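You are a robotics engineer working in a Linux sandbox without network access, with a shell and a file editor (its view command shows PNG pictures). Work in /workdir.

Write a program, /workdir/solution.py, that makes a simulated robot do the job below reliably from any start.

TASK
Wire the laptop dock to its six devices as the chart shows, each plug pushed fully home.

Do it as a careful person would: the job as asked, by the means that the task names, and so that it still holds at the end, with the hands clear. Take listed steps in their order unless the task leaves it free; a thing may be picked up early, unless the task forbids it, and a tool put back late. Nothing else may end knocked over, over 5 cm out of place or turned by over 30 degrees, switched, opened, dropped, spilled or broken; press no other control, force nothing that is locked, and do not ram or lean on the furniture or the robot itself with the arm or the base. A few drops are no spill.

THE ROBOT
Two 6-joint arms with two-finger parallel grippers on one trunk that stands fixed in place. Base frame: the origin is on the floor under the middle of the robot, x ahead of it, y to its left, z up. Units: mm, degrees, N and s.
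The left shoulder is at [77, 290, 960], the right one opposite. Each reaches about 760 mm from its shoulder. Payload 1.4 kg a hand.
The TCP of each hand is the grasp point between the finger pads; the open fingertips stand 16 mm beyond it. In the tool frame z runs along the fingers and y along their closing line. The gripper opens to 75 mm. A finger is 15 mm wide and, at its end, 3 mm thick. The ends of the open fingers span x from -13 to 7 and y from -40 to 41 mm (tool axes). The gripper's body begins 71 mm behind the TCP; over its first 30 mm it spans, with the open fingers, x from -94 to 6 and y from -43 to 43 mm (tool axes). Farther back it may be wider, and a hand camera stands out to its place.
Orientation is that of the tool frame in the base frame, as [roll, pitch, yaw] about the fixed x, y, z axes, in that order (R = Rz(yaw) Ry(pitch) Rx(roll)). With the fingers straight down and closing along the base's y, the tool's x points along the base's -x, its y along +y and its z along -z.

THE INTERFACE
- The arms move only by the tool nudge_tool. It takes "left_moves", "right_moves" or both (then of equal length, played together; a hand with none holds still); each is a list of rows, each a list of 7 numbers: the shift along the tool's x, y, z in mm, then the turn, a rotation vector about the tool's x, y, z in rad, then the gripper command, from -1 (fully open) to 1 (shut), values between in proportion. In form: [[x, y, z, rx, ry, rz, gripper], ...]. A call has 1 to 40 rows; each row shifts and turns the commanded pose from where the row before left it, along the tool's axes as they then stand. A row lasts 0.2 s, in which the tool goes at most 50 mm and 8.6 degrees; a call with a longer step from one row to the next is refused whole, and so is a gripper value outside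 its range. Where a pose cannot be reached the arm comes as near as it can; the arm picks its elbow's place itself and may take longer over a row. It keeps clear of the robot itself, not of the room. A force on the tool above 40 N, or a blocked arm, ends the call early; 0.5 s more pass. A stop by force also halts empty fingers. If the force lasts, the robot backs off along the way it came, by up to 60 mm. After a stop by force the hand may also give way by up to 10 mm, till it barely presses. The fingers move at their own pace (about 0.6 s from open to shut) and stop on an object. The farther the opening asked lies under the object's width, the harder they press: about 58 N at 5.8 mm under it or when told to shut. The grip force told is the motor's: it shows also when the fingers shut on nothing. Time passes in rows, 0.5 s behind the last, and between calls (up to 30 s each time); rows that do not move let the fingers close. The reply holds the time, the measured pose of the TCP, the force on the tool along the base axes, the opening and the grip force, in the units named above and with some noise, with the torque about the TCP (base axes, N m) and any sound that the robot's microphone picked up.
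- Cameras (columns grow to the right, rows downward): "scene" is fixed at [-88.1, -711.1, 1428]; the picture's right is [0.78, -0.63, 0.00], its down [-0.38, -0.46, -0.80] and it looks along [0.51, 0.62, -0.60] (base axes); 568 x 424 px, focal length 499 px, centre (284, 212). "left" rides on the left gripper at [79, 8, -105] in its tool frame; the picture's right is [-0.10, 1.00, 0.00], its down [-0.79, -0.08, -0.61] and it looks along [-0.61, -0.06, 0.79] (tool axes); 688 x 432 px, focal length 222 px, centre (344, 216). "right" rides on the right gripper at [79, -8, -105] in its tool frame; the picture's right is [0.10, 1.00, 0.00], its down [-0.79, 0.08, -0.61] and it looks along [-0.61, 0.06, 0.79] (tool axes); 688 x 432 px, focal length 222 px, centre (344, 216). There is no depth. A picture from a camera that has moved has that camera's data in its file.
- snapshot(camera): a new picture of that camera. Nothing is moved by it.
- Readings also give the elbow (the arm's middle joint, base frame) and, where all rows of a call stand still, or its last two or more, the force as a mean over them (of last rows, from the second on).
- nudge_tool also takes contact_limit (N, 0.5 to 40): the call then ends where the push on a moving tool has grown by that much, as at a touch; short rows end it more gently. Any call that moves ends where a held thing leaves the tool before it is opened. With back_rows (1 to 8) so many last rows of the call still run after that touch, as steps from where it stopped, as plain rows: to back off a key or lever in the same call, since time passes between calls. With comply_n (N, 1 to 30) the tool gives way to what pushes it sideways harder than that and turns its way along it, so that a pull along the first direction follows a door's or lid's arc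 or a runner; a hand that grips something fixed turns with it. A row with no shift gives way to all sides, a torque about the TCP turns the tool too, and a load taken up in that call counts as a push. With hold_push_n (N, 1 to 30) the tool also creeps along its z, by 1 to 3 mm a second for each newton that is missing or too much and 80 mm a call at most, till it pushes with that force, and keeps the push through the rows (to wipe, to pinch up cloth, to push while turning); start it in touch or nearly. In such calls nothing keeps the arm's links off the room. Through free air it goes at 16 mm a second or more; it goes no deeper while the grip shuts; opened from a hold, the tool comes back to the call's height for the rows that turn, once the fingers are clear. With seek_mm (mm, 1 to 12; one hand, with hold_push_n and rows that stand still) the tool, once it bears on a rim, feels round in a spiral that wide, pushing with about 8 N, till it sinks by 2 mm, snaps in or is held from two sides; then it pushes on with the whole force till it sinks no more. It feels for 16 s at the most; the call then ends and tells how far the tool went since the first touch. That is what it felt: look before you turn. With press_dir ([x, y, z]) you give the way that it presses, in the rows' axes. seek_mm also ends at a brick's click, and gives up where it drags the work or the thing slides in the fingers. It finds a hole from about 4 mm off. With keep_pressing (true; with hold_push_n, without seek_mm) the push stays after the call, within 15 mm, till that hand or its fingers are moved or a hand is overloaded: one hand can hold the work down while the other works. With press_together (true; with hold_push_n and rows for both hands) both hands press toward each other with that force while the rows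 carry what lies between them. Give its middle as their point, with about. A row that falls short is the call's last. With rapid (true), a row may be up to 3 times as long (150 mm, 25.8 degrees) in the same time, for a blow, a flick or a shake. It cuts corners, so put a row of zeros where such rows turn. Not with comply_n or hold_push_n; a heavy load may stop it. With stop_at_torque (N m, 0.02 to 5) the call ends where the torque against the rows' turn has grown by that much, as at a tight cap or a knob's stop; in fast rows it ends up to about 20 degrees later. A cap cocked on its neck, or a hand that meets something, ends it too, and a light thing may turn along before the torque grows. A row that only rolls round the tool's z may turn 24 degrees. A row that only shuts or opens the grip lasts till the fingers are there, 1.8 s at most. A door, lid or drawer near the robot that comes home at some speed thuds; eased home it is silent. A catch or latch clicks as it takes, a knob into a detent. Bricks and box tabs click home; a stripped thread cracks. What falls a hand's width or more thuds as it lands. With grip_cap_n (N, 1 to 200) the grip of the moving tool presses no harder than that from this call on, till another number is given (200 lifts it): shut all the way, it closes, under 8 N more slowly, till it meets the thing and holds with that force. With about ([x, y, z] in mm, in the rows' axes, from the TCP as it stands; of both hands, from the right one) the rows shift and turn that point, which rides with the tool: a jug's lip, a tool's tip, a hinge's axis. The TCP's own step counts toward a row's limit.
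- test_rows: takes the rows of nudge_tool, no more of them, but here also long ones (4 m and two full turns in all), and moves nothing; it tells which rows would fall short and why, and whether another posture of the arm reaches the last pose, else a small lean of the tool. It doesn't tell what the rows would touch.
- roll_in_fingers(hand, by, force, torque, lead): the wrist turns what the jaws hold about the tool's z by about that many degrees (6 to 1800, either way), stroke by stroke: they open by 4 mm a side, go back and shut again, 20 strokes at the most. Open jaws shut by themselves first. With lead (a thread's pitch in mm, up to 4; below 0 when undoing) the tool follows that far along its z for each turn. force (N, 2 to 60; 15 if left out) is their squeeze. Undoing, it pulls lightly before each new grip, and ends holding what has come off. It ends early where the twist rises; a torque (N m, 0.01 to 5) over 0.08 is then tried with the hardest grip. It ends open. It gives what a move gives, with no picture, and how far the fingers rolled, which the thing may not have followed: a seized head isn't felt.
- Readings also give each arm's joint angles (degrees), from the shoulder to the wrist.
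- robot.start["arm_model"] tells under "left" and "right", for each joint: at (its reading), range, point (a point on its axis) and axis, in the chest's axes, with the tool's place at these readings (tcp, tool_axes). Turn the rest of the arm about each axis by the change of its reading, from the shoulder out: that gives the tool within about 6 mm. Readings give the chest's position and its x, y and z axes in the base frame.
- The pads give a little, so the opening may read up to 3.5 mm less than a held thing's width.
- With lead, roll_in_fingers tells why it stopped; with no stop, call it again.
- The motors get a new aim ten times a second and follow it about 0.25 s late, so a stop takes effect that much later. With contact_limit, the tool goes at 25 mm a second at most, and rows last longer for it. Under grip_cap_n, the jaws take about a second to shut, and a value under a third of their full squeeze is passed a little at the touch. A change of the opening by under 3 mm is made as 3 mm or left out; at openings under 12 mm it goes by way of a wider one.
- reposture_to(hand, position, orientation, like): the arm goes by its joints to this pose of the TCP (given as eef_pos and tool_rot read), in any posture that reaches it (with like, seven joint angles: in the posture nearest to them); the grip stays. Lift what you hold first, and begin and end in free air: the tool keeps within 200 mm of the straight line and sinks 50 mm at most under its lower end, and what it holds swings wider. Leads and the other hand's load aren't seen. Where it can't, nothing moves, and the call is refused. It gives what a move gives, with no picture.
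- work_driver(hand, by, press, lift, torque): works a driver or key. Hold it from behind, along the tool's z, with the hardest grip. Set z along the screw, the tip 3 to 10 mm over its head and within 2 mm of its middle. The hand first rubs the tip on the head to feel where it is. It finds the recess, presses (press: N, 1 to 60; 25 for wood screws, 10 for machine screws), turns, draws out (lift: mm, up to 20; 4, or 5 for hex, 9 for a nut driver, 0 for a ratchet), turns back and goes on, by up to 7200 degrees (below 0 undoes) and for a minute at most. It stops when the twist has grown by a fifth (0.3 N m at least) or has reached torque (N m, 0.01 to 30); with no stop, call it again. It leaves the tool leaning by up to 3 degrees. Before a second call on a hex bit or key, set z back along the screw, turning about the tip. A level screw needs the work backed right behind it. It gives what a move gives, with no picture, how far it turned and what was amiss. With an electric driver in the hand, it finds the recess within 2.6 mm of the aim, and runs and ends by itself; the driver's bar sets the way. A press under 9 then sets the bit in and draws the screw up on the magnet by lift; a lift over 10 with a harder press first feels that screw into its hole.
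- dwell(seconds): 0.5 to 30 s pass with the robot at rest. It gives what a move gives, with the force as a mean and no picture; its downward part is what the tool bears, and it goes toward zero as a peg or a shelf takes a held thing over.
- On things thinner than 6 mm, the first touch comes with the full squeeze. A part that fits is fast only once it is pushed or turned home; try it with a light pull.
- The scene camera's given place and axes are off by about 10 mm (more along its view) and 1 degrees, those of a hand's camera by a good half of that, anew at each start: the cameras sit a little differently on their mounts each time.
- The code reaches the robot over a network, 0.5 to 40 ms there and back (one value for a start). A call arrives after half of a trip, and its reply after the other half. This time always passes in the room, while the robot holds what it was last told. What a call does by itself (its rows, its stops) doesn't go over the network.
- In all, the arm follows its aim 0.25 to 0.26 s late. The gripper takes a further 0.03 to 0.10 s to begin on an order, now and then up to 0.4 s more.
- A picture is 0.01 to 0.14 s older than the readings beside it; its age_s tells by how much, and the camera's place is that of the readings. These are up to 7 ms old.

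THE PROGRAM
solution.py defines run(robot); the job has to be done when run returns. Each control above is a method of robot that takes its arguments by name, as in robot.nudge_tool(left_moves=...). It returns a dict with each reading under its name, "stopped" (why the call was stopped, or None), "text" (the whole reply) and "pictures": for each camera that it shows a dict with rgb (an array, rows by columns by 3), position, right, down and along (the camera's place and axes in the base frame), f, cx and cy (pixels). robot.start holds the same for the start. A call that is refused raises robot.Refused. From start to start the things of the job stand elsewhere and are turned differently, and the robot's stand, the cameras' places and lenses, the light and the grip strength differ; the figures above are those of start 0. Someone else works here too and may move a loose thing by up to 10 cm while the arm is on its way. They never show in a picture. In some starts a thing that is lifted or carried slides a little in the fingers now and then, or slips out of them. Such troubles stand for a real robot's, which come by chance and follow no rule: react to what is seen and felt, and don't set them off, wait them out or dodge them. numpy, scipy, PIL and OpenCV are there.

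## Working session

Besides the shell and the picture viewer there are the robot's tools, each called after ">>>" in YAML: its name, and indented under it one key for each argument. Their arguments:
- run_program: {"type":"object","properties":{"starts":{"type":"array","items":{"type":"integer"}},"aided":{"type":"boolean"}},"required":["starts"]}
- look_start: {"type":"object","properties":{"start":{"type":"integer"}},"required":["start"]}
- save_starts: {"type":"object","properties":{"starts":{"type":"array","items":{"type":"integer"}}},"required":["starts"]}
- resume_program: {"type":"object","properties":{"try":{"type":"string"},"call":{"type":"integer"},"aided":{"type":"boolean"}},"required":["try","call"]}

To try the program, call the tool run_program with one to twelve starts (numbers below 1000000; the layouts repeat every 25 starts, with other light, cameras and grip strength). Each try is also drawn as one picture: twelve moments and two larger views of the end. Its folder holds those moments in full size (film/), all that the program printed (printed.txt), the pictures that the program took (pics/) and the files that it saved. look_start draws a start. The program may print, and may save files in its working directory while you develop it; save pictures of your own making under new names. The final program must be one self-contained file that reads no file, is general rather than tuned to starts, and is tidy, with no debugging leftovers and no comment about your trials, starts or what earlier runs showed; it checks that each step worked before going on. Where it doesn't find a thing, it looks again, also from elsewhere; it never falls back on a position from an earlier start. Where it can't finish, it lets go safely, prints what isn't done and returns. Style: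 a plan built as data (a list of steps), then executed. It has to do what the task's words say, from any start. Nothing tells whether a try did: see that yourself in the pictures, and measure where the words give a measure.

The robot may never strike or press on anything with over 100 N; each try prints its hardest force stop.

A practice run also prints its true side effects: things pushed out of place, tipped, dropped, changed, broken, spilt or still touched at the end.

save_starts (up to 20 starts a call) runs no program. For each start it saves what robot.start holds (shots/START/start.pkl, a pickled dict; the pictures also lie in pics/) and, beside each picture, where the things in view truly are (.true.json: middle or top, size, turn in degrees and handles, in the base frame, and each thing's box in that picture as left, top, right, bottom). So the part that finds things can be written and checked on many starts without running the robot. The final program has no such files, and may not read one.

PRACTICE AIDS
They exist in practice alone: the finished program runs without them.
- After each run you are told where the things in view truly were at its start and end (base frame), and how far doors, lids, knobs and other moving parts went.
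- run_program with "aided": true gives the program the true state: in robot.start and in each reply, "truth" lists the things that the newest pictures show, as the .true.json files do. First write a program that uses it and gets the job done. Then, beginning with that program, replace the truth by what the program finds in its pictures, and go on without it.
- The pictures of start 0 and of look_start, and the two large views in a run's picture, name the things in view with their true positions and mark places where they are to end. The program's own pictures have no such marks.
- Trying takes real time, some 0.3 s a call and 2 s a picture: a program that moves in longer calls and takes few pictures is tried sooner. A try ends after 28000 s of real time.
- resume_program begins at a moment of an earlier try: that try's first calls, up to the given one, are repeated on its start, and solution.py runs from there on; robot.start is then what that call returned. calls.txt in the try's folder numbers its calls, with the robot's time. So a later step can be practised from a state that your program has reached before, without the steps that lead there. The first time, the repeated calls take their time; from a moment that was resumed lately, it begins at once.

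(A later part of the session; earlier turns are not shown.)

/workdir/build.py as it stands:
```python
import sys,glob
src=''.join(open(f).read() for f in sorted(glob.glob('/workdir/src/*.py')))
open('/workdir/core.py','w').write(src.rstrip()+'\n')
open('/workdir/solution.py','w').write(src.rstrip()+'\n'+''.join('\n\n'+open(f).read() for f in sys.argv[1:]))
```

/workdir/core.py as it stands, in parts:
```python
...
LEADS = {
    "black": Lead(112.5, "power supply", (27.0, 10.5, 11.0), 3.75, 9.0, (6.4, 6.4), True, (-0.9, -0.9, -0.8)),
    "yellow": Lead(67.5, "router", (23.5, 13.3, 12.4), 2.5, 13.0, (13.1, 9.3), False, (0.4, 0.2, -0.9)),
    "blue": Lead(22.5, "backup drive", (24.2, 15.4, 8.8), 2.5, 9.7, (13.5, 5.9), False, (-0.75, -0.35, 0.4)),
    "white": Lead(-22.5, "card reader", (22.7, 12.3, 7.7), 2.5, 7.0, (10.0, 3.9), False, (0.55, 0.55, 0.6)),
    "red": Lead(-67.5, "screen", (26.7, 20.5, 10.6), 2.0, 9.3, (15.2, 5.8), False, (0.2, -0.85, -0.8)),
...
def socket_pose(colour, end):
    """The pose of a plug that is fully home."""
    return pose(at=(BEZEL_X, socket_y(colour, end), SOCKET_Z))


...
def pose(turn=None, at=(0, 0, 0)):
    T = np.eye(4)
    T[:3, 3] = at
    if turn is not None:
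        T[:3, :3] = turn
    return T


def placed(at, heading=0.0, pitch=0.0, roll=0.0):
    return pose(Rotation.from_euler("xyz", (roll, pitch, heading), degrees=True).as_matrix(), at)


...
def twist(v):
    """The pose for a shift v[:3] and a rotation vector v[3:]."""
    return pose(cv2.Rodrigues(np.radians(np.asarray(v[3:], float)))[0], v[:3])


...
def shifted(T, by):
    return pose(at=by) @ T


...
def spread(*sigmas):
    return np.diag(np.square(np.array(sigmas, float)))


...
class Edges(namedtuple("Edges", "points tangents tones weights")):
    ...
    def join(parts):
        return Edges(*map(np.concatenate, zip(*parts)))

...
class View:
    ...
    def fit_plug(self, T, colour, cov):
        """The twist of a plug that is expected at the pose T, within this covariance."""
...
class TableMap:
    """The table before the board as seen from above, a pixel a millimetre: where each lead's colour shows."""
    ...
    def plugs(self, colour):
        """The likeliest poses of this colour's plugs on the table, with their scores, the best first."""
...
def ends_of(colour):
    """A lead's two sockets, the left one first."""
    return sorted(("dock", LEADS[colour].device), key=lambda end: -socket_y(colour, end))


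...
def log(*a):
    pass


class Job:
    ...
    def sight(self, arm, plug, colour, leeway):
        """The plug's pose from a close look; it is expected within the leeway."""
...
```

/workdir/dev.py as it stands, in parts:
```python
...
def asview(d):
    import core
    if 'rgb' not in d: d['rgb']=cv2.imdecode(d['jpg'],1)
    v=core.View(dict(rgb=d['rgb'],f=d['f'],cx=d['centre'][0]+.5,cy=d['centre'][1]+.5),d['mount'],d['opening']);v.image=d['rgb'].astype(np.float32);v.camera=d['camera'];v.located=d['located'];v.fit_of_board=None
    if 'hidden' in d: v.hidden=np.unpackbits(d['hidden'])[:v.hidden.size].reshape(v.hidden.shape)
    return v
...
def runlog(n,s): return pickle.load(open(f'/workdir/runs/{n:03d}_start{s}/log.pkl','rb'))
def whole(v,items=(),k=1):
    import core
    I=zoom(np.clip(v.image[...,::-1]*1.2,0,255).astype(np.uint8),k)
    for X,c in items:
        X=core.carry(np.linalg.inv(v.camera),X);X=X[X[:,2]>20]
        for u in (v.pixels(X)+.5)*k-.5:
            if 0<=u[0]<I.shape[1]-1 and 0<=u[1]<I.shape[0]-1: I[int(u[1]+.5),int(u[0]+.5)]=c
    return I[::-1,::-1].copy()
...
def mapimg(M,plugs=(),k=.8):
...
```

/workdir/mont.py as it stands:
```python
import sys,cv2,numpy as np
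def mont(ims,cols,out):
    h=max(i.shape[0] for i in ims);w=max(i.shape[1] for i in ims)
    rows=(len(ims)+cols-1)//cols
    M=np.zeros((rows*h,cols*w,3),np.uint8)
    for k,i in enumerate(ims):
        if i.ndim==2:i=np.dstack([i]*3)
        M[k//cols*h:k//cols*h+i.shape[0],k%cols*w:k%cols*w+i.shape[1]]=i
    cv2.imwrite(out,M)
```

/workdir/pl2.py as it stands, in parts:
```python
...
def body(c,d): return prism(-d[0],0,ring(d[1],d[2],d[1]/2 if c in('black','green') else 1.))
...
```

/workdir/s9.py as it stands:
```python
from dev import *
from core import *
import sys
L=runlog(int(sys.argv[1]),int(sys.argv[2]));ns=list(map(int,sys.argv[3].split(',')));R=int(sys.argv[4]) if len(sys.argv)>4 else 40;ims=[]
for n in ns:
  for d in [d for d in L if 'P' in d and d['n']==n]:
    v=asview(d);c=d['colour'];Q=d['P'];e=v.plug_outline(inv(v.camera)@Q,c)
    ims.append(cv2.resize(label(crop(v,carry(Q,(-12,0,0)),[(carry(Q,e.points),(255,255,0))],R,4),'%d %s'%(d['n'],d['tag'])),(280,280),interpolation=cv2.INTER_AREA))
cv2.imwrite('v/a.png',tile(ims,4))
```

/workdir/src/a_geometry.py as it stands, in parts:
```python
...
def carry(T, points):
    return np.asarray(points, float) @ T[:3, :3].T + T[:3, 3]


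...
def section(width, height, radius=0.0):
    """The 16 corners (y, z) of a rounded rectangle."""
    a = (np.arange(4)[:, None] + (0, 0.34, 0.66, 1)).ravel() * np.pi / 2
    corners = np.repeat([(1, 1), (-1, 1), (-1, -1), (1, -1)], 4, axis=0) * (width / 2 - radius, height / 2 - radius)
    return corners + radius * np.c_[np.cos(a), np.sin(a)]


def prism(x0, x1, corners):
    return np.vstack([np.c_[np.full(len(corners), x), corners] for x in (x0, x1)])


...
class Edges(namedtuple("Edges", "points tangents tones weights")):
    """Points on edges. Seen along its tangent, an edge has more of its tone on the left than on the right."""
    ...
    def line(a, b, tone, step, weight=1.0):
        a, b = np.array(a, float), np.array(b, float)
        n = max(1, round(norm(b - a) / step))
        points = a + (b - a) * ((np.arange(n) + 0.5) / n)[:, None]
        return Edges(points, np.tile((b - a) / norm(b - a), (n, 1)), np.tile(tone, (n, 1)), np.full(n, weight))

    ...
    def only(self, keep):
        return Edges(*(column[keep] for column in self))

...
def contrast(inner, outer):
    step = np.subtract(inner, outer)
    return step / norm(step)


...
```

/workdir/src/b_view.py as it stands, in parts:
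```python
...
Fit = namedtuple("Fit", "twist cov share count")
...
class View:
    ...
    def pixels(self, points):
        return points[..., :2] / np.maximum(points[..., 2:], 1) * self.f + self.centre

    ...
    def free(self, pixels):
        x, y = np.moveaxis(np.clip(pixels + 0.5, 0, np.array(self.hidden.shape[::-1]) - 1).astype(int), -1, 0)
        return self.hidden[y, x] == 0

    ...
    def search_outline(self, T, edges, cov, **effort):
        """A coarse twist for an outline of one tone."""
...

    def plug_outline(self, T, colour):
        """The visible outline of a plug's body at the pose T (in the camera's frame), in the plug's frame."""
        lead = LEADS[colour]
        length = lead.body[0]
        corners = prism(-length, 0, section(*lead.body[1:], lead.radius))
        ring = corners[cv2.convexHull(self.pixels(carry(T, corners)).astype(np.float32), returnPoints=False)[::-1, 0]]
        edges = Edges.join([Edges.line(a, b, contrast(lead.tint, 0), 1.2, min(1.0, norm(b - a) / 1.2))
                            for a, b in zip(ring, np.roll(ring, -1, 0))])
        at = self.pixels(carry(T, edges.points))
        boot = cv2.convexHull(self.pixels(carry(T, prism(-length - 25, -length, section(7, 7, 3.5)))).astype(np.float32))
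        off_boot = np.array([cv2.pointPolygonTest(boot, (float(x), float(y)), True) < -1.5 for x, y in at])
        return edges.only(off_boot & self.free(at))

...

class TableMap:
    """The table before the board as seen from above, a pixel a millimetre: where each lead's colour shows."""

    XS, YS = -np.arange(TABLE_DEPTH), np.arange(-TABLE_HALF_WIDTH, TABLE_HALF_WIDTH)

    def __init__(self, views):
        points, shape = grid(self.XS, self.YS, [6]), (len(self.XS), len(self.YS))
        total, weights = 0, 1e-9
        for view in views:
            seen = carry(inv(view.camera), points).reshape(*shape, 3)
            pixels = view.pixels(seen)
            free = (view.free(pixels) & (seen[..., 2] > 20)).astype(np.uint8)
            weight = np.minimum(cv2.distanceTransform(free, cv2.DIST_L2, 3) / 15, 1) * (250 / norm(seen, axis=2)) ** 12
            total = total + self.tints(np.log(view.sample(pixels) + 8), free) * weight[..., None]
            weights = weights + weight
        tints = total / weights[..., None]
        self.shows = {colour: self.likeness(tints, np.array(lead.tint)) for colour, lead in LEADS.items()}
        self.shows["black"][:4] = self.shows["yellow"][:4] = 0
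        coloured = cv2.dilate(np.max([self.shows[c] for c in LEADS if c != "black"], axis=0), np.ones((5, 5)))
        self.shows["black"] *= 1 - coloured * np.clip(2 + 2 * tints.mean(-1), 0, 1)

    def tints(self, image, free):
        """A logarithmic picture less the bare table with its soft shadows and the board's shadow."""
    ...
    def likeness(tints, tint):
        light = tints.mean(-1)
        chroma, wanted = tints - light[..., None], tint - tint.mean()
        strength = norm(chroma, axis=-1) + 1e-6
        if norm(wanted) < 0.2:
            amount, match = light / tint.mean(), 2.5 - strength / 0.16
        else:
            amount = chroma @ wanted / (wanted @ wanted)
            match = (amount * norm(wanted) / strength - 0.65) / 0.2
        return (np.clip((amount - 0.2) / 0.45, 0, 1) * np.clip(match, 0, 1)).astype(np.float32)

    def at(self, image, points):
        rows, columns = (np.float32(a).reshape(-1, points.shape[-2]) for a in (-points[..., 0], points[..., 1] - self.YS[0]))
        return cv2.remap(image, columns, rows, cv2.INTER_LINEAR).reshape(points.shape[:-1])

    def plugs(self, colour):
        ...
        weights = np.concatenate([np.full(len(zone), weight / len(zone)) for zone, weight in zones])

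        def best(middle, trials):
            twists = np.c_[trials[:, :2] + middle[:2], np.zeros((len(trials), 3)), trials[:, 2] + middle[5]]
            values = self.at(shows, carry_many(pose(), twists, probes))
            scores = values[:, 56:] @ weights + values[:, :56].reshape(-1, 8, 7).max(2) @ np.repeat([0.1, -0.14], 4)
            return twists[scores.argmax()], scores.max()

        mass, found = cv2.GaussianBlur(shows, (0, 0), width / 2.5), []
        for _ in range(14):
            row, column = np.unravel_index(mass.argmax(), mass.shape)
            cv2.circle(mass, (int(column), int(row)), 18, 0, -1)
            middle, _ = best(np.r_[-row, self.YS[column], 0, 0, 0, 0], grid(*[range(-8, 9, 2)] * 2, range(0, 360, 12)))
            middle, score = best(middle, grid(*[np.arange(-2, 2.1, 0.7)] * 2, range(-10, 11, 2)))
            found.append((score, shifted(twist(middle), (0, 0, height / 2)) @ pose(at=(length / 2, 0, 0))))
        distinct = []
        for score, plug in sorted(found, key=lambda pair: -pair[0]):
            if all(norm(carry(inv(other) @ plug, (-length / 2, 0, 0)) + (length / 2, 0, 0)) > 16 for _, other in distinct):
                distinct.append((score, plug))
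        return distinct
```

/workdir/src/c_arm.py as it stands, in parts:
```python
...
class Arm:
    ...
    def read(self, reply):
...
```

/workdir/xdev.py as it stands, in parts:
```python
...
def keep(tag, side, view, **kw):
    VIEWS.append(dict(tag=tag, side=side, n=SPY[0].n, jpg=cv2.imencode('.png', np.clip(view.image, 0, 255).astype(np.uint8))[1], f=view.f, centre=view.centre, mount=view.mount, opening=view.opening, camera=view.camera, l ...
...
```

View /workdir/v/a.png

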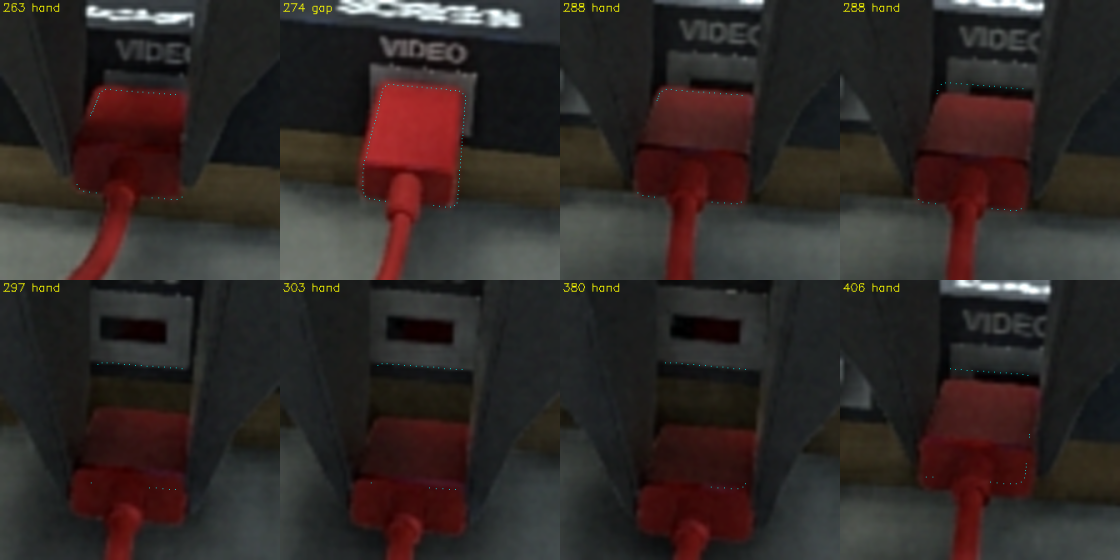

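```bash
cd /workdir; python3 build.py; cat > s10.py <<'E'
from dev import *
import core,re
from core import *
def truths(run):
    T={}
    for l in open(glob.glob('runs/%03d_*/log.txt'%run)[0]):
        m=re.match(r'\[(\d+) \d+s\] (hand|front|home|gap) (\w+) .*TRUE \[(.*)\] y(\S+) t(\d+)',l)
        if m: T[int(m[1])]=np.r_[np.array(m[4].split(),float),float(m[6])]
    return T
orig=dict(core.LEADS)
def settone(k):
    for c,l in orig.items():
        t=np.array(l.tint); ch=t-t.mean()
        core.LEADS[c]=l._replace(tint=t if norm(ch)<0.2 else ch+k*t.mean())
res={}
for run in (11,17):
    L=runlog(run,2);T=truths(run);V=[d for d in L if d['tag'] in('front','hand','home','gap')]
    for i,d in enumerate(V):
        if i and V[i-1]['n']==d['n'] or (run==17 and 297<d['n']<392) or d['n'] not in T: continue
        v=asview(d);c=d['colour'];row=[]
        if d['tag'] in('home','gap'):
            S=min((socket_pose(c,e) for e in ends_of(c)),key=lambda S:abs(S[1,3]-d['P'][1,3]));P=S;cov=spread(4,.5,.4,1,1,1)
        else:
            h=next((x for x in V[i+1:] if x['tag'] in('home','gap')),None)
            if not h or h['colour']!=c or h['n'] not in T: continue
            S=min((socket_pose(c,e) for e in ends_of(c)),key=lambda S:abs(S[1,3]-d['P'][1,3]))
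            P=placed(S[:3,3]+T[d['n']][:3]-T[h['n']][:3],0,T[h['n']][3]-T[d['n']][3]);cov=spread(.3,1.5,2.5,1,2,1)
        for k in (1,.3,0):
            settone(k);f=v.fit_plug(inv(v.camera)@P,c,cov);w=v.fit_plug(inv(v.camera)@P,c,spread(4,1.5,5,1,8,1))
            row.append('%.2f %s w%s'%(f.share,np.round(f.twist[[0,1,2,4]],1),np.round(w.twist[[0,2,4]],0)) if d['tag'] in('hand','front') else '%.2f %s'%(f.share,np.round(f.twist[[0,1]],1)))
        res.setdefault((d['tag'] in('home','gap'),c),[]).append('%d/%d '%(run,d['n'])+' | '.join(row))
for k in sorted(res):
    print(k); print('\n'.join(res[k]))
E
python3 s10.py | sed 's/  */ /g; s/\[ /[/g; s/ \]/]/g'
```

```text
(False, 'black')
11/119 1.00 [0. 0.5 3. 0.2] w[2. 11. 1.] | 1.00 [0. 0.5 3. 0.2] w[2. 11. 1.] | 1.00 [0. 0.5 3. 0.2] w[2. 11. 1.]
11/301 0.85 [0. 0.2 1.1 0.] w[1. 1. 4.] | 0.85 [0. 0.2 1.1 0.] w[1. 1. 4.] | 0.85 [0. 0.2 1.1 0.] w[1. 1. 4.]
17/131 0.33 [0. 0.8 4. 0.] w[2. 3. 7.] | 0.33 [0. 0.8 4. 0.] w[2. 3. 7.] | 0.33 [0. 0.8 4. 0.] w[2. 3. 7.]
17/565 0.50 [0. -0.2 0.5 0.] w[-2. -3. -5.] | 0.50 [0. -0.2 0.5 0.] w[-2. -3. -5.] | 0.50 [0. -0.2 0.5 0.] w[-2. -3. -5.]
(False, 'blue')
11/35 1.00 [-0. -0.9 -0. -0.] w[3. 5. -1.] | 0.94 [-0. -1.3 0.1 -0.2] w[-1. 0. 0.] | 0.94 [-0. -1.4 0.3 -0.5] w[-1. 1. -0.]
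11/223 0.79 [0. -0.4 2. -0.9] w[0. 2. -2.] | 0.75 [0. -0.4 2.1 0.2] w[-0. 2. 4.] | 0.70 [0. -0.4 2.3 0.4] w[-2. 3. 4.]
17/36 0.80 [0. 0.3 -0.4 0.1] w[0. -0. 0.] | 0.94 [-0. -0.3 -0.1 -0.6] w[-0. -0. -1.] | 0.83 [-0. -0.5 0. -0.6] w[-1. 0. -2.]
17/467 0.64 [-0. -0.4 -0.5 0.1] w[2. 9. -1.] | 1.00 [-0. -2. -0.3 -0.4] w[-2. 0. -0.] | 1.00 [-0. -1.8 -0. -0.7] w[-1. 1. -1.]
(False, 'green')
17/97 1.00 [0. -1.7 -0.4 0.] w[0. -0. -3.] | 0.75 [-0. 0.1 -0.2 -0.] w[-0. -0. -0.] | 1.00 [0. -0.2 -0.1 0.] w[0. -0. 0.]
(False, 'red')
11/439 1.00 [0. -0.8 0.6 0.9] w[1. 0. 1.] | 1.00 [0. -0.8 0.6 0.8] w[1. 0. 0.] | 1.00 [0. -0.5 0.7 0.7] w[0. 1. 1.]
17/263 1.00 [-0. -0.5 -1.8 -0.5] w[4. 13. 17.] | 1.00 [-0. -0.1 -1.2 -2.1] w[-0. -1. -3.] | 0.74 [-0. 0.4 -1. -0.1] w[-1. -0. -3.]
17/288 0.56 [0. -0.7 3.1 -0.] w[-0. 4. -9.] | 1.00 [0. -1.1 -0.1 0.6] w[0. 2. -4.] | 1.00 [-0. -0.9 0.7 -1.3] w[0. 1. -2.]
17/297 0.35 [-0. -1. -1.4 -0.3] w[2. 8. 0.] | 0.70 [-0. -1.2 -0.8 -1.6] w[0. -1. -3.] | 0.97 [-0. -0.7 -1.1 -1.5] w[0. -1. -2.]
17/406 0.73 [0. -0.7 2.8 0.] w[-0. 3. -8.] | 0.91 [0. -1. -0.4 0.6] w[1. 3. -8.] | 1.00 [-0. -1. 0.5 -1.3] w[-0. 1. -1.]
(False, 'white')
11/61 1.00 [0. -0.3 1.5 -0.2] w[0. 1. -1.] | 1.00 [0. -0.3 1.5 -0.2] w[0. 1. -1.] | 1.00 [0. -0.3 1.5 -0.2] w[0. 1. -1.]
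17/62 1.00 [-0. 0.8 0.7 -0.3] w[-1. 1. -6.] | 1.00 [-0. 0.8 0.7 -0.3] w[-1. 1. -6.] | 1.00 [-0. 0.8 0.7 -0.3] w[-1. 1. -6.]
17/497 1.00 [-0. 0. -0.1 -0.3] w[-0. 0. -1.] | 1.00 [-0. 0. -0.1 -0.3] w[-0. 0. -1.] | 1.00 [-0. 0. -0.1 -0.3] w[-0. 0. -1.]
(False, 'yellow')
11/347 0.83 [-0. -1. -1.3 0.2] w[-0. -1. 4.] | 0.80 [-0. -1.4 -1.2 -0.] w[-0. -1. 4.] | 0.80 [-0. -1.5 -1.2 -0.1] w[-0. -1. 4.]
11/393 1.00 [0. -0.3 0. 0.1] w[-0. 0. 1.] | 0.92 [-0. -1. 0.2 -0.1] w[-1. 0. -0.] | 0.92 [-0. -1. 0.3 -0.3] w[-1. 1. -0.]
17/187 0.93 [0. -0.8 -0.4 0.5] w[-0. -0. 3.] | 1.00 [0. -1.2 -0.3 0.5] w[-0. -0. 2.] | 1.00 [-0. -1.3 -0.3 0.4] w[-1. -0. 1.]
17/221 0.83 [0. -0.3 0.4 -0.] w[0. 0. 2.] | 0.89 [0. -0.6 0.5 0.2] w[-0. 1. 1.] | 0.79 [0. -1. 0.5 0.3] w[0. 0. 1.]
(True, 'black')
11/140 0.74 [0.8 0.2] | 0.74 [0.8 0.2] | 0.74 [0.8 0.2]
11/311 0.90 [0.3 -0.1] | 0.90 [0.3 -0.1] | 0.90 [0.3 -0.1]
17/141 0.84 [0.3 -0.2] | 0.84 [0.3 -0.2] | 0.84 [0.3 -0.2]
17/578 0.97 [0.1 -0.2] | 0.97 [0.1 -0.2] | 0.97 [0.1 -0.2]
(True, 'blue')
11/43 0.88 [0.3 -0.2] | 0.85 [-0.2 -0.2] | 0.79 [-0.2 -0.4]
11/234 0.91 [0.7 0.1] | 0.71 [0.6 0.5] | 0.68 [0.5 0.4]
17/49 0.88 [0.4 0.] | 0.91 [-0.1 0.1] | 0.79 [-0.1 -0.]
17/474 0.75 [0.4 0.1] | 0.81 [0. -0.1] | 0.79 [-0.1 -0.1]
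(True, 'green')
11/92 0.83 [0.3 0.7] | 0.91 [-0. 0.5] | 0.98 [-0.2 -0.2]
11/279 0.72 [0.3 0.6] | 0.89 [-0.2 0.3] | 1.00 [-0.4 -0.2]
17/110 0.83 [1.3 0.8] | 0.81 [0.3 0.6] | 0.87 [-0. -0.1]
(True, 'red')
11/451 0.66 [0.8 -0.5] | 0.98 [0.7 -0.4] | 0.92 [0.3 -0.3]
17/274 0.53 [-1.7 -0.6] | 0.85 [-0.7 0.] | 0.95 [-1.3 0.1]
17/418 0.63 [0.4 0.4] | 0.98 [-0.8 0.] | 0.94 [-1.2 -0.]
17/583 0.83 [-0.4 0.4] | 0.97 [-0.3 0.3] | 1.00 [-0.9 0.3]
17/589 0.69 [-1.7 0.4] | 0.86 [-1.2 -0.] | 1.00 [-1.4 -0.1]
(True, 'white')
11/68 1.00 [0.3 0.1] | 1.00 [0.3 0.1] | 1.00 [0.3 0.1]
17/75 1.00 [-0.1 0.2] | 1.00 [-0.1 0.2] | 1.00 [-0.1 0.2]
17/505 1.00 [0.1 0.3] | 1.00 [0.1 0.3] | 1.00 [0.1 0.3]
17/585 1.00 [0.1 0.2] | 1.00 [0.1 0.2] | 1.00 [0.1 0.2]
17/591 0.98 [-0. 0.2] | 0.98 [-0. 0.2] | 0.98 [-0. 0.2]
(True, 'yellow')
11/380 0.94 [0.1 -0.4] | 0.86 [-0.1 -0.3] | 0.84 [-0.1 -0.3]
11/414 0.89 [-1.2 -0.] | 0.81 [-0.9 0.] | 0.83 [-0.9 0.]
17/196 0.84 [-0.8 -0.4] | 0.84 [-0.5 -0.3] | 0.84 [-0.5 -0.3]
17/233 0.91 [-0.3 -0.1] | 0.86 [-0.5 -0.2] | 0.86 [-0.5 -0.1]
```

```bash
cd /workdir; python3 s9.py 17 2 131,565,97,62 34; cp v/a.png v/b.png; python3 s9.py 11 2 119,301 34; python3 -c "
import cv2,numpy as np
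a=cv2.imread('v/b.png');b=cv2.imread('v/a.png');I=np.hstack([a,b[:,:560]]);I=np.clip((I/255.)**0.7*255*1.1,0,255).astype('uint8');cv2.imwrite('v/a.png',np.vstack([I[:,:840],I[:,840:]]))"
```

```text
(no output)
```

View /workdir/v/a.png

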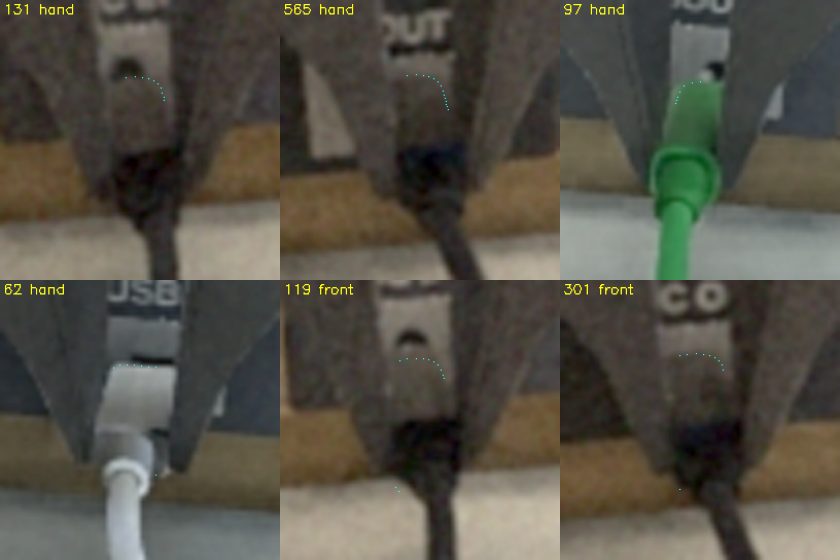

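```bash
cd /workdir; python3 - <<'E'
p='src/b_view.py';s=open(p).read()
a=s.index('    def plug_outline(');b=s.index('class TableMap')
s=s[:a]+'''    def plug_outline(self, T, colour, rear=False):
        """The visible outline of a plug's body, or of its rear alone, at the pose T (in the camera's frame)."""
        lead = LEADS[colour]
        length, tint = lead.body[0], np.array(lead.tint)
        tone = contrast(tint, 0.85 * tint.mean() * (np.ptp(tint) > 0.3))
        corners = prism(-length, -length * rear, section(*lead.body[1:], lead.radius))
        ring = corners[cv2.convexHull(self.pixels(carry(T, corners)).astype(np.float32), returnPoints=False)[::-1, 0]]
        edges = Edges.join([Edges.line(a, b, tone, 1.2, min(1.0, norm(b - a) / 1.2))
                            for a, b in zip(ring, np.roll(ring, -1, 0))])
        at = self.pixels(carry(T, edges.points))
        boot = cv2.convexHull(self.pixels(carry(T, prism(-length - 25, -length, section(7, 7, 3.5)))).astype(np.float32))
        off_boot = np.array([cv2.pointPolygonTest(boot, (float(x), float(y)), True) < -1.5 for x, y in at])
        return edges.only(off_boot & (self.free(at) | rear))

    def fit_plug(self, T, colour, cov, rear=False):
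        """The twist of a plug that is expected at the pose T, within this covariance."""
        fit = Fit(np.zeros(6), cov, 0.0, 0.0)
        for count in range(3):
            edges = self.plug_outline(T @ twist(fit.twist), colour, rear)
            if len(edges.points) < 4:
                return fit._replace(share=0.0)
            if count:
                fit = self.fit(T, edges, cov, fit.twist)
            else:
                fit = fit._replace(twist=self.search_outline(T, edges, cov, tries=400, rounds=12)[0])
        return fit


'''+s[b:]
open(p,'w').write(s)
s=open('s10.py').read()
s=s.replace("for k in (1,.3,0):","for k in (0,1)[:1+(c=='black' and d['tag'] in ('hand','front'))]:").replace("settone(k);f=v.fit_plug(inv(v.camera)@P,c,cov);w=v.fit_plug(inv(v.camera)@P,c,spread(4,1.5,5,1,8,1))","f=v.fit_plug(inv(v.camera)@P,c,cov,k>0);w=v.fit_plug(inv(v.camera)@P@twist([2,0,-3,0,0,0]),c,spread(2,.5,3.5,1,2,1),k>0);w=w._replace(twist=w.twist+[2,0,-3,0,0,0])").replace("spread(.3,1.5,2.5,1,2,1)","spread(.3,.5,2.5,1,1,1)")
open('s10.py','w').write(s)
E
python3 build.py; python3 s10.py | sed 's/  */ /g; s/\[ /[/g; s/ \]/]/g' | head -32
```

```text
(False, 'black')
11/119 0.80 [0. 0.3 2.6 0.] w[3. 2. 0.] | 0.67 [0. -0.2 0.6 0.] w[3. -1. 0.]
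11/301 0.85 [0. 0.1 1.1 0.] w[2. 0. -0.] | 0.75 [0. -0.2 1.7 0.1] w[2. 0. 0.]
17/131 0.40 [0. 0. 1.2 0.] w[2. 0. 0.] | 0.83 [0. -0.2 1.3 0.1] w[2. -0. 0.]
17/565 0.47 [-0. -0.1 0.5 -0.] w[2. -0. 0.] | 0.76 [0. -0.3 1.2 0.] w[2. -0. 0.]
(False, 'blue')
11/35 0.54 [-0. -0. 0.1 -0.1] w[2. -1. -1.]
11/223 0.62 [0. -0.1 2.2 0.1] w[3. 1. 1.]
17/36 0.89 [-0. -0.3 -0. -0.2] w[1. -1. -1.]
17/467 0.52 [-0. -0. -0.1 -0.2] w[2. -1. -1.]
(False, 'green')
17/97 0.50 [-0. -0. -0.3 -0.] w[2. -2. -0.]
(False, 'red')
11/439 0.97 [0. -0.4 0.7 0.4] w[2. -0. -0.]
17/263 0.74 [-0. 0.2 -1. -0.] w[0. -1. -3.]
17/288 0.54 [0. -0.1 0.2 -0.1] w[1. 0. -3.]
17/297 0.72 [-0. -0. -1.2 -0.6] w[1. -2. -2.]
17/406 0.55 [-0. -0.1 0. -0.2] w[2. -0. -2.]
(False, 'white')
11/61 0.91 [0. -0.1 1.4 0.1] w[2. 0. -1.]
17/62 0.91 [-0. 0.5 0.8 -0.] w[1. 0. 0.]
17/497 1.00 [-0. 0. -0.1 -0.1] w[2. -1. -0.]
(False, 'yellow')
11/347 0.42 [-0. 0. -1.2 0.] w[2. -2. -0.]
11/393 0.67 [-0. -0.1 0.2 -0.] w[2. -1. -0.]
17/187 0.47 [-0. -0.1 -0.3 -0.] w[2. -1. -0.]
17/221 0.81 [-0. -0.2 0.5 0.] w[2. -1. 0.]
(True, 'black')
11/140 0.74 [0.8 0.2]
11/311 0.90 [0.3 -0.1]
17/141 0.84 [0.3 -0.2]
17/578 0.97 [0.1 -0.2]
```

```bash
cd /workdir; cat > s11.py <<'E'
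from dev import *
from core import *
import re,sys
run,st=int(sys.argv[1]),int(sys.argv[2]);L=runlog(run,st);steps=[]
for l in open('runs/%03d_start%d/log.txt'%(run,st)):
    m=re.match(r'\[(\d+) \d+s\] === STEP (\w+)',l)
    if m: steps.append((int(m[1]),m[2]))
S={}
for d in L:
    if d['tag']=='survey': S.setdefault(d['n'],[]).append(d)
ims=[]
for n,ds in S.items():
    if len(ds)>1: continue
    c=[c for k,c in steps if k<=n][-1];M=TableMap([asview(d) for d in ds]);P=M.plugs(c)[:4]
    print(n,c,'cam y %.0f'%ds[0]['camera'][1,3],' '.join('%.2f(%.0f,%.0f)'%(s,*p[:2,3]) for s,p in P))
    if n in map(int,sys.argv[3:]): ims.append(mapimg(M,[(c,p,'%.2f'%s) for s,p in P]))
if ims: cv2.imwrite('v/a.png',np.vstack(ims))
E
python3 s11.py 17 2; grep -n -B3 -A3 "out of the left" runs/017_start2/log.txt | cut -c1-200; grep "connect blue" runs/017_start2/log.txt
```

```text
26 blue cam y 65 1.22(-52,446) 1.12(-50,59) 0.71(-46,391) 0.71(-47,369)
52 white cam y -25 1.36(-91,-399) 1.15(-53,-18) 0.71(-90,-325) 0.69(-52,-57)
77 green cam y -26 1.40(-182,-11) 0.90(-186,-323) 0.87(-166,-265) 0.83(-168,-246)
112 black cam y 13 0.86(-202,121) 0.85(-190,364) 0.85(-209,80) 0.84(-179,154)
144 yellow cam y -59 1.33(-113,-46) 0.83(-132,-405) 0.81(-112,-110) 0.79(-108,-298)
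167 yellow cam y -31 1.40(-140,-23) 1.12(-134,-374) 0.76(-152,-236) 0.73(-160,-269)
199 yellow cam y -68 1.36(-138,-41) 0.89(-20,308) 0.87(-125,192) 0.85(-125,84)
236 red cam y -8 1.38(-122,9) 1.15(-143,393) 0.67(-124,200) 0.66(-152,207)
251 red cam y 11 1.37(-80,20) 1.15(-142,407) 0.92(-151,358) 0.65(-146,200)
277 red cam y 60 1.34(-106,51) 0.69(-22,-295) 0.63(-140,-125) 0.62(-143,-115)
395 red cam y 57 1.32(-106,48) 0.68(-23,-297) 0.64(-136,-140) 0.63(-146,-102)
421 blue cam y 348 1.34(-69,343) 0.89(-18,-17) 0.72(-80,271) 0.69(-83,109)
446 blue cam y 350 1.33(-68,344) 0.82(-27,-18) 0.78(-68,304) 0.73(-79,271)
477 white cam y -356 1.36(-90,-341) 0.87(-21,11) 0.76(-62,-9) 0.72(-86,-36)
507 green cam y -400 1.40(-187,-389) 1.22(-21,-83) 0.91(-125,-129) 0.87(-134,-140)
544 black cam y 313 1.07(-195,113) 0.93(-183,309) 0.90(-25,92) 0.90(-186,242)
308-[437 718s] down [-0.8 -3.9  0.4] [ 1.5 -0.2  2.6]
309-[438 718s] sight blue (-67.4 343.4 3.9 | r-0.0 p-0.7 y77.5) share 0.82/56 d [ 0.5  0.3 -0.  -0.1  0.   0.5] board 0.00/0 [ 0.1 -0.2 -0.1 -0.2 -0.1  0.1] open 27.9 TRUE [-68.  329.8   4. ] y78.0 t9
310-[439 719s] shut -0.40
311:[439 719s] stuck it is out of the left arm's reach
312-[444 726s] === STEP blue backup drive
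313-[446 730s] survey ['0.89']
314-[455 741s] survey ['0.90', '0.87', '0.96', '0.92']
[26 38s] connect blue dock (-50.2 59.1 4.4 | r0.0 p0.0 y-96.0) left (-22.2 0.0 -4.4 | r0.0 p-30.0 y0.0)
[430 704s] connect blue backup drive (-68.4 342.6 4.4 | r0.0 p0.0 y78.0) left (-22.2 0.0 -4.4 | r0.0 p-30.0 y0.0)
[455 741s] connect blue backup drive (-65.7 343.2 4.4 | r0.0 p0.0 y78.0) left (-22.2 0.0 -4.4 | r0.0 p-30.0 y0.0)
```

```bash
cd /workdir; python3 s11.py 17 2 112 544 477 >/dev/null; cp v/a.png v/b.png; python3 - <<'E'
from dev import *
L=runlog(17,2)
ims=[cv2.resize(whole(asview(d)),(472,296),interpolation=cv2.INTER_AREA) for d in L if d['tag']=='survey' and d['n'] in (112,544)]
b=cv2.imread('v/b.png');cv2.imwrite('v/a.png',np.vstack([b,np.hstack(ims)]))
E
```

```text
(no output)
```

View /workdir/v/a.png

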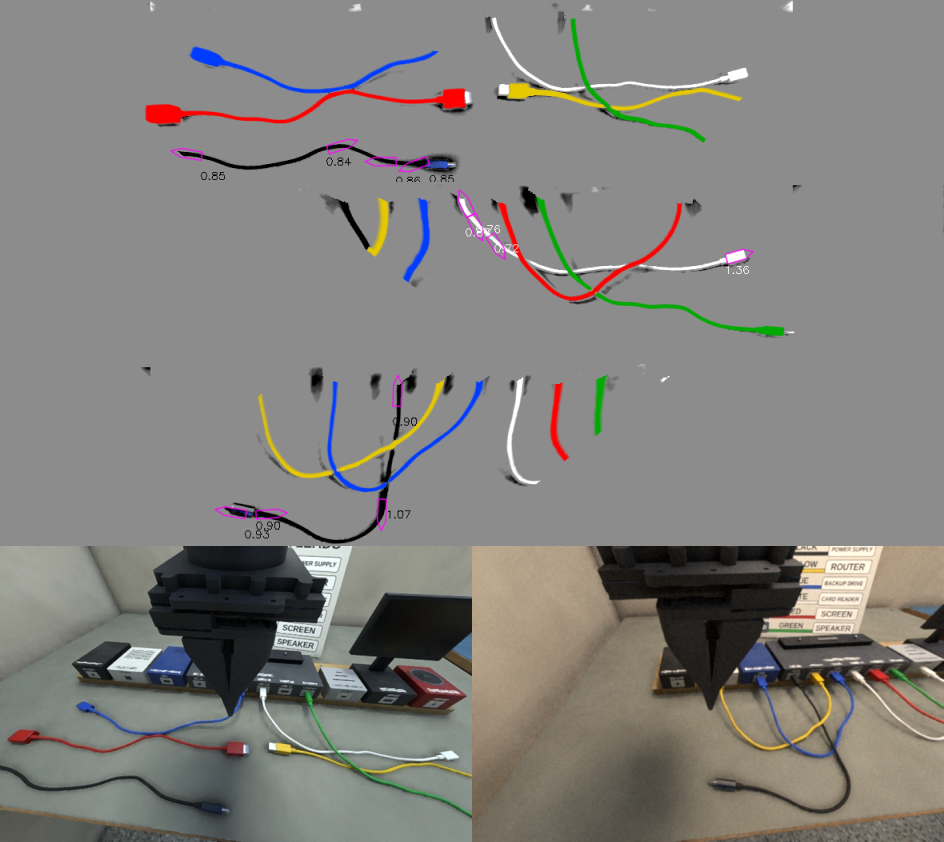

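```bash
cd /workdir; cat > s12.py <<'E'
from dev import *
import core
from core import *
L=runlog(17,2);keep=[]
o=TableMap.likeness
TableMap.likeness=staticmethod(lambda t,k:(keep.append(t),o(t,k))[1])
for n,(x,y) in ((112,(-206,40)),(544,(-182,290))):
    M=TableMap([asview(d) for d in L if d['tag']=='survey' and d['n']==n]);t=keep[-1]
    print(n);print(t[-x-8:-x+9:2,y+590-2:y+590+3].mean(1).T)
M=TableMap([asview(d) for d in L if d['tag']=='survey' and d['n']==26]);t=keep[-1];print('blue');print(t[50-12:50+13:2,70+590-2:70+590+3].mean(1).T)
E
python3 s12.py; ls runs/010_start1; python3 -c "
import pickle;L=pickle.load(open('runs/010_start1/log.pkl','rb'));print([(d['tag'],list(d.keys())) for d in L][-1], [d['tag'] for d in L])"; cat t5.py | head -30
```

```text
112
[[-0.63 -1.03 -1.03 -1.   -1.   -1.13 -1.05 -0.66 -0.46]
 [-0.62 -0.96 -0.91 -0.84 -0.86 -1.   -0.96 -0.64 -0.44]
 [-0.6  -0.74 -0.58 -0.52 -0.53 -0.66 -0.77 -0.61 -0.43]]
544
[[-0.41 -0.5  -0.13 -0.21 -0.79 -1.3  -0.98 -0.9  -0.35]
 [-0.41 -0.5  -0.13 -0.21 -0.75 -1.22 -0.92 -0.86 -0.34]
 [-0.36 -0.4  -0.04 -0.1  -0.58 -0.96 -0.74 -0.82 -0.32]]
blue
[[-0.08 -0.32 -0.71 -0.69 -0.59 -0.48 -0.42 -0.62 -1.2  -1.52 -0.8  -0.33 -0.17]
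 [-0.05 -0.19 -0.38 -0.36 -0.29 -0.23 -0.21 -0.38 -0.91 -1.31 -0.74 -0.3  -0.16]
 [ 0.11  0.21  0.42  0.45  0.46  0.46  0.44  0.29 -0.12 -0.56 -0.47 -0.24 -0.16]]
calls.txt
film
film.png
log.pkl
pics
printed.txt
solution.py
trace.pkl
('cal', ['tag', 'side', 'rgb', 'f', 'centre', 'mount', 'opening', 'camera', 'located', 'q']) ['find', 'cal', 'cal', 'cal', 'survey', 'survey', 'find', 'cal', 'cal', 'cal']
from dev import *
from core import *
import time
class Rb: pass
S=pickle.load(open('survey.pkl','rb'))
def wn(w):
    g=Rotation.from_matrix((w.grip@hand((0,0,0)))[:3,:3]).as_euler('xyz',degrees=True);return '%s%d%s'%(w.arm.side[0],-round(g[1]),'/%d'%round(g[2]) if abs(g[2])>1 else '')
pn=lambda P:'(%.0f,%.0f,%.0f)'%(P[0,3],P[1,3],heading_of(P))
for s in S:
    r=Rb();r.start=pickle.load(open(f'shots/{s}/start.pkl','rb'));J=Job(r)
    for A in J.arms: A.to_board=[d for d in S[s] if d['side']==A.side][-1]['to_board']
    J.table=TableMap([asview(d) for d in S[s] if d['tag']=='survey']);o=[];t=time.process_time()
    for c in LEADS: J.loose.update(zip([(c,e) for e in ends_of(c)],sorted([p for _,p in J.table.plugs(c)[:2]],key=lambda p:-p[1,3])))
    for c,e in J.plan():
        P=J.loose[c,e];w=next((w for w in J.ways_in(c,e) if J.can_take(w,P,c)),None)
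        if w: o.append('%s:%s'%(c[:3],wn(w)))
        else:
            d=J.detour(P,c,e);o.append('%s%s:%s'%(c[:3],pn(P),wn(d[0])+pn(d[1]) if d else 'RAKE'))
    print(s,np.linalg.inv(A.to_board)[:2,3].round(),' '.join(o),'%.1f'%(time.process_time()-t))
```

```bash
cd /workdir; cat > s13.py <<'E'
from dev import *
from core import *
import re,time
groups=[]
S=pickle.load(open('survey.pkl','rb'))
for s in S: groups.append(('s%s'%s,[d for d in S[s] if d['tag']=='survey'],{c:2 for c in LEADS}))
import sys
for run,st in [(17,2)]+[tuple(map(int,a.split(','))) for a in sys.argv[1:]]:
    L=runlog(run,st);G={};homes=[]
    for l in open('runs/%03d_start%d/log.txt'%(run,st)):
        m=re.match(r'\[(\d+) \d+s\] gap (\w+)',l)
        if m: homes.append((int(m[1]),m[2]))
    for d in L:
        if d['tag']=='survey': G.setdefault(d['n'],[]).append(d)
    for n,ds in G.items():
        if len(ds)>1: groups.append(('%d/%d'%(run,n),ds,{c:max(0,2-sum(k<=n and h==c for k,h in homes)) for c in LEADS}))
for name,ds,ks in groups:
    t=time.process_time();M=TableMap([asview(d) for d in ds]);o=[]
    for c,k in ks.items():
        P=[s for s,p in M.plugs(c)]+[0]*3;o.append('%s %s/%.2f'%(c[:3],'%.2f'%P[k-1] if k else '  - ',P[k]))
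    print('%-7s'%name,' '.join(o),'%.1f'%(time.process_time()-t))
E
python3 s13.py > /tmp/before.txt; python3 - <<'E'
p='src/b_view.py';s=open(p).read()
s=s.replace('''        if norm(wanted) < 0.2:
            amount, match = light / tint.mean(), 2.5 - strength / 0.16
        else:
            amount = chroma @ wanted / (wanted @ wanted)
            match = (amount * norm(wanted) / strength - 0.65) / 0.2
''','''        if norm(wanted) > 0.2:
            amount = chroma @ wanted / (wanted @ wanted)
            match = np.minimum((amount * norm(wanted) / strength - 0.65) / 0.2, (tints.max(-1) + 0.55) / 0.3)
        elif tint.mean() > 0:
            amount, match = light / tint.mean(), 2.5 - strength / 0.16
        else:
            amount, match = tints.max(-1) / tint.max(), 3.5 - strength / 0.16
''')
s=s.replace('''        tints = total / weights[..., None]
''','''        tints, self.unseen = total / weights[..., None], np.float32(weights < 1e-6)
''')
s=s.replace('''        return cv2.remap(image, columns, rows, cv2.INTER_LINEAR).reshape(points.shape[:-1])''','''        return cv2.remap(image, columns, rows, cv2.INTER_LINEAR, borderValue=beyond).reshape(points.shape[:-1])''')
s=s.replace("    def at(self, image, points):","    def at(self, image, points, beyond=0.0):")
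s=s.replace('''            found.append((score, shifted(twist(middle), (0, 0, height / 2)) @ pose(at=(length / 2, 0, 0))))
''','''            plug = shifted(twist(middle), (0, 0, height / 2)) @ pose(at=(length / 2, 0, 0))
            found.append((score - 0.5 * self.at(going_on, carry(plug, arcs), 0.5).max(1).min(), plug))
''')
s=s.replace('''        mass, found = cv2.GaussianBlur(shows, (0, 0), width / 2.5), []
''','''        # Nor does it go on round a bend or out of sight.
        bends = np.radians(np.linspace(-80, 80, 41))
        arcs = np.array([5, 11, 18, 26])[:, None, None] * np.c_[np.cos(bends), np.sin(bends), 0 * bends]
        going_on = np.maximum(shows, 0.5 * self.unseen)
        mass, found = cv2.GaussianBlur(shows, (0, 0), width / 2.5), []
''')
open(p,'w').write(s)
E
python3 build.py; python3 s13.py > /tmp/after.txt; cat /tmp/before.txt; echo; cat /tmp/after.txt
```

```text
s1      bla 0.96/0.90 yel 0.73/0.70 blu 1.29/0.75 whi 0.75/0.75 red 1.17/0.62 gre 0.89/0.83 2.0
s2      bla 1.07/0.85 yel 1.24/0.72 blu 1.25/0.68 whi 1.36/0.73 red 1.31/0.60 gre 1.39/0.84 2.1
s3      bla 1.05/1.02 yel 1.17/0.85 blu 1.03/0.68 whi 1.26/0.74 red 1.35/0.60 gre 1.19/1.02 2.1
s4      bla 1.08/0.83 yel 1.13/0.65 blu 0.97/0.77 whi 1.35/0.78 red 1.31/0.60 gre 1.38/0.84 2.1
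s5      bla 1.07/0.89 yel 1.23/0.72 blu 1.37/0.72 whi 1.30/0.77 red 1.18/0.64 gre 1.39/0.84 2.0
s6      bla 1.14/0.91 yel 0.96/0.73 blu 1.32/0.63 whi 1.28/0.71 red 1.24/0.62 gre 0.95/0.86 1.9
s7      bla 1.02/0.88 yel 1.17/0.67 blu 1.29/0.69 whi 1.32/0.93 red 1.26/0.63 gre 1.38/0.84 2.2
s8      bla 1.08/0.82 yel 1.30/0.74 blu 1.34/0.69 whi 1.32/0.77 red 1.09/0.61 gre 1.38/0.85 2.2
s10     bla 1.09/0.85 yel 1.01/0.79 blu 1.06/0.71 whi 1.37/0.75 red 1.24/0.61 gre 1.39/0.88 2.1
s17     bla 1.10/0.87 yel 0.98/0.76 blu 1.16/0.67 whi 1.39/0.82 red 1.28/0.65 gre 1.34/0.87 2.1
s21     bla 0.94/0.88 yel 1.32/0.78 blu 1.35/0.69 whi 1.33/0.76 red 1.17/0.62 gre 1.39/0.84 2.0
s24     bla 1.02/0.87 yel 1.27/0.69 blu 1.33/0.70 whi 1.32/0.76 red 1.25/0.60 gre 1.39/0.83 2.0
17/86   bla 1.06/1.00 yel 1.34/0.81 blu 1.35/0.71 whi 1.34/0.71 red 1.36/0.62 gre 1.39/0.86 2.0
17/121  bla 1.18/1.00 yel 1.33/0.81 blu 1.33/0.71 whi 1.33/0.73 red 1.36/0.63 gre 1.40/0.92 2.1
17/153  bla 1.11/0.95 yel 1.31/0.82 blu 1.36/0.73 whi 1.35/0.72 red 1.35/0.66 gre 1.40/0.92 2.1
17/176  bla 1.15/0.93 yel 1.37/0.77 blu 1.35/0.72 whi 1.34/0.72 red 1.33/0.66 gre 1.40/0.92 2.0
17/208  bla 1.12/0.85 yel 1.38/0.89 blu 1.36/0.72 whi 1.34/0.70 red 1.33/0.66 gre 1.39/0.89 2.0
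17/430  bla 1.10/0.99 yel   - /0.80 blu 1.34/0.74 whi 1.35/0.70 red   - /0.63 gre 1.39/0.92 2.1
17/455  bla 1.12/1.02 yel   - /0.85 blu 1.35/0.75 whi 1.35/0.71 red   - /0.62 gre 1.40/0.91 2.2
17/486  bla 1.13/1.04 yel   - /0.80 blu   - /0.75 whi 1.35/0.69 red   - /0.62 gre 1.40/0.91 2.1
17/516  bla 1.11/1.04 yel   - /0.79 blu   - /0.77 whi   - /0.76 red   - /0.64 gre 1.40/0.92 2.3
17/553  bla 1.14/1.02 yel   - /0.80 blu   - /0.77 whi   - /0.76 red   - /0.62 gre   - /0.96 2.2

s1      bla 0.85/0.75 yel 0.48/0.43 blu 1.31/0.59 whi 0.62/0.59 red 1.17/0.62 gre 0.61/0.34 2.0
s2      bla 1.03/0.74 yel 1.25/0.45 blu 1.29/0.57 whi 1.36/0.53 red 1.33/0.60 gre 1.34/0.35 2.1
s3      bla 1.00/0.70 yel 1.20/0.82 blu 1.04/0.53 whi 1.26/0.74 red 1.36/0.61 gre 1.35/0.89 2.2
s4      bla 1.05/0.53 yel 1.15/0.40 blu 0.97/0.44 whi 1.35/0.55 red 1.34/0.60 gre 1.31/0.45 2.1
s5      bla 1.03/0.57 yel 1.30/0.43 blu 1.35/0.72 whi 1.30/0.77 red 1.21/0.63 gre 1.37/0.34 2.1
s6      bla 1.09/0.64 yel 0.87/0.37 blu 1.27/0.62 whi 1.28/0.48 red 1.31/0.62 gre 0.64/0.56 1.9
s7      bla 0.97/0.51 yel 1.18/0.40 blu 1.32/0.64 whi 1.07/0.48 red 1.27/0.61 gre 1.38/0.34 2.2
s8      bla 1.01/0.67 yel 1.31/0.40 blu 1.34/0.64 whi 1.32/0.63 red 1.11/0.61 gre 1.35/0.41 2.2
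s10     bla 1.11/0.68 yel 1.01/0.75 blu 1.21/0.50 whi 1.37/0.71 red 1.26/0.62 gre 1.33/0.42 2.3
s17     bla 1.07/0.65 yel 0.98/0.76 blu 1.20/0.51 whi 1.39/0.76 red 1.35/0.65 gre 1.31/0.69 2.1
s21     bla 0.88/0.56 yel 1.32/0.77 blu 1.35/0.62 whi 1.33/0.55 red 1.27/0.61 gre 1.39/0.34 2.1
s24     bla 0.96/0.50 yel 1.27/0.38 blu 1.34/0.65 whi 1.14/0.64 red 1.31/0.60 gre 1.38/0.35 2.1
17/86   bla 1.08/0.69 yel 1.36/0.52 blu 1.37/0.71 whi 1.34/0.57 red 1.36/0.62 gre 1.34/0.35 2.2
17/121  bla 1.16/0.64 yel 1.37/0.61 blu 1.35/0.68 whi 1.33/0.73 red 1.36/0.63 gre 1.40/0.83 2.2
17/153  bla 1.09/0.81 yel 1.35/0.73 blu 1.38/0.72 whi 1.35/0.54 red 1.35/0.63 gre 1.39/0.85 2.1
17/176  bla 1.11/0.86 yel 1.37/0.77 blu 1.37/0.70 whi 1.34/0.71 red 1.34/0.63 gre 1.39/0.83 2.2
17/208  bla 1.09/0.69 yel 1.38/0.58 blu 1.38/0.71 whi 1.34/0.58 red 1.34/0.64 gre 1.39/0.82 2.2
17/430  bla 1.08/0.75 yel   - /0.66 blu 1.35/0.70 whi 1.35/0.67 red   - /0.63 gre 1.39/0.85 2.2
17/455  bla 1.11/0.69 yel   - /0.68 blu 1.37/0.73 whi 1.35/0.68 red   - /0.62 gre 1.39/0.86 2.2
17/486  bla 1.10/0.73 yel   - /0.74 blu   - /0.73 whi 1.35/0.69 red   - /0.62 gre 1.39/0.88 2.1
17/516  bla 1.05/0.70 yel   - /0.77 blu   - /0.70 whi   - /0.76 red   - /0.62 gre 1.39/0.87 2.3
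17/553  bla 1.11/0.66 yel   - /0.78 blu   - /0.74 whi   - /0.76 red   - /0.62 gre   - /0.88 2.3
```

```bash
cd /workdir; cat > s14.py <<'E'
from dev import *
from core import *
S=pickle.load(open('survey.pkl','rb'));L=runlog(17,2);ims=[]
for ds in ([d for d in S[1] if d['tag']=='survey'],[d for d in S[6] if d['tag']=='survey'],[d for d in L if d['tag']=='survey' and d['n']==430]):
    M=TableMap([asview(d) for d in ds]);I=mapimg(M,[(c,p,'%.2f'%s) for c in LEADS for s,p in M.plugs(c)[:3] if s>.4],1)
    I[M.unseen[:,::-1]>0]//=2;ims.append(I)
cv2.imwrite('v/a.png',np.vstack(ims))
E
python3 s14.py
```

```text
(no output)
```

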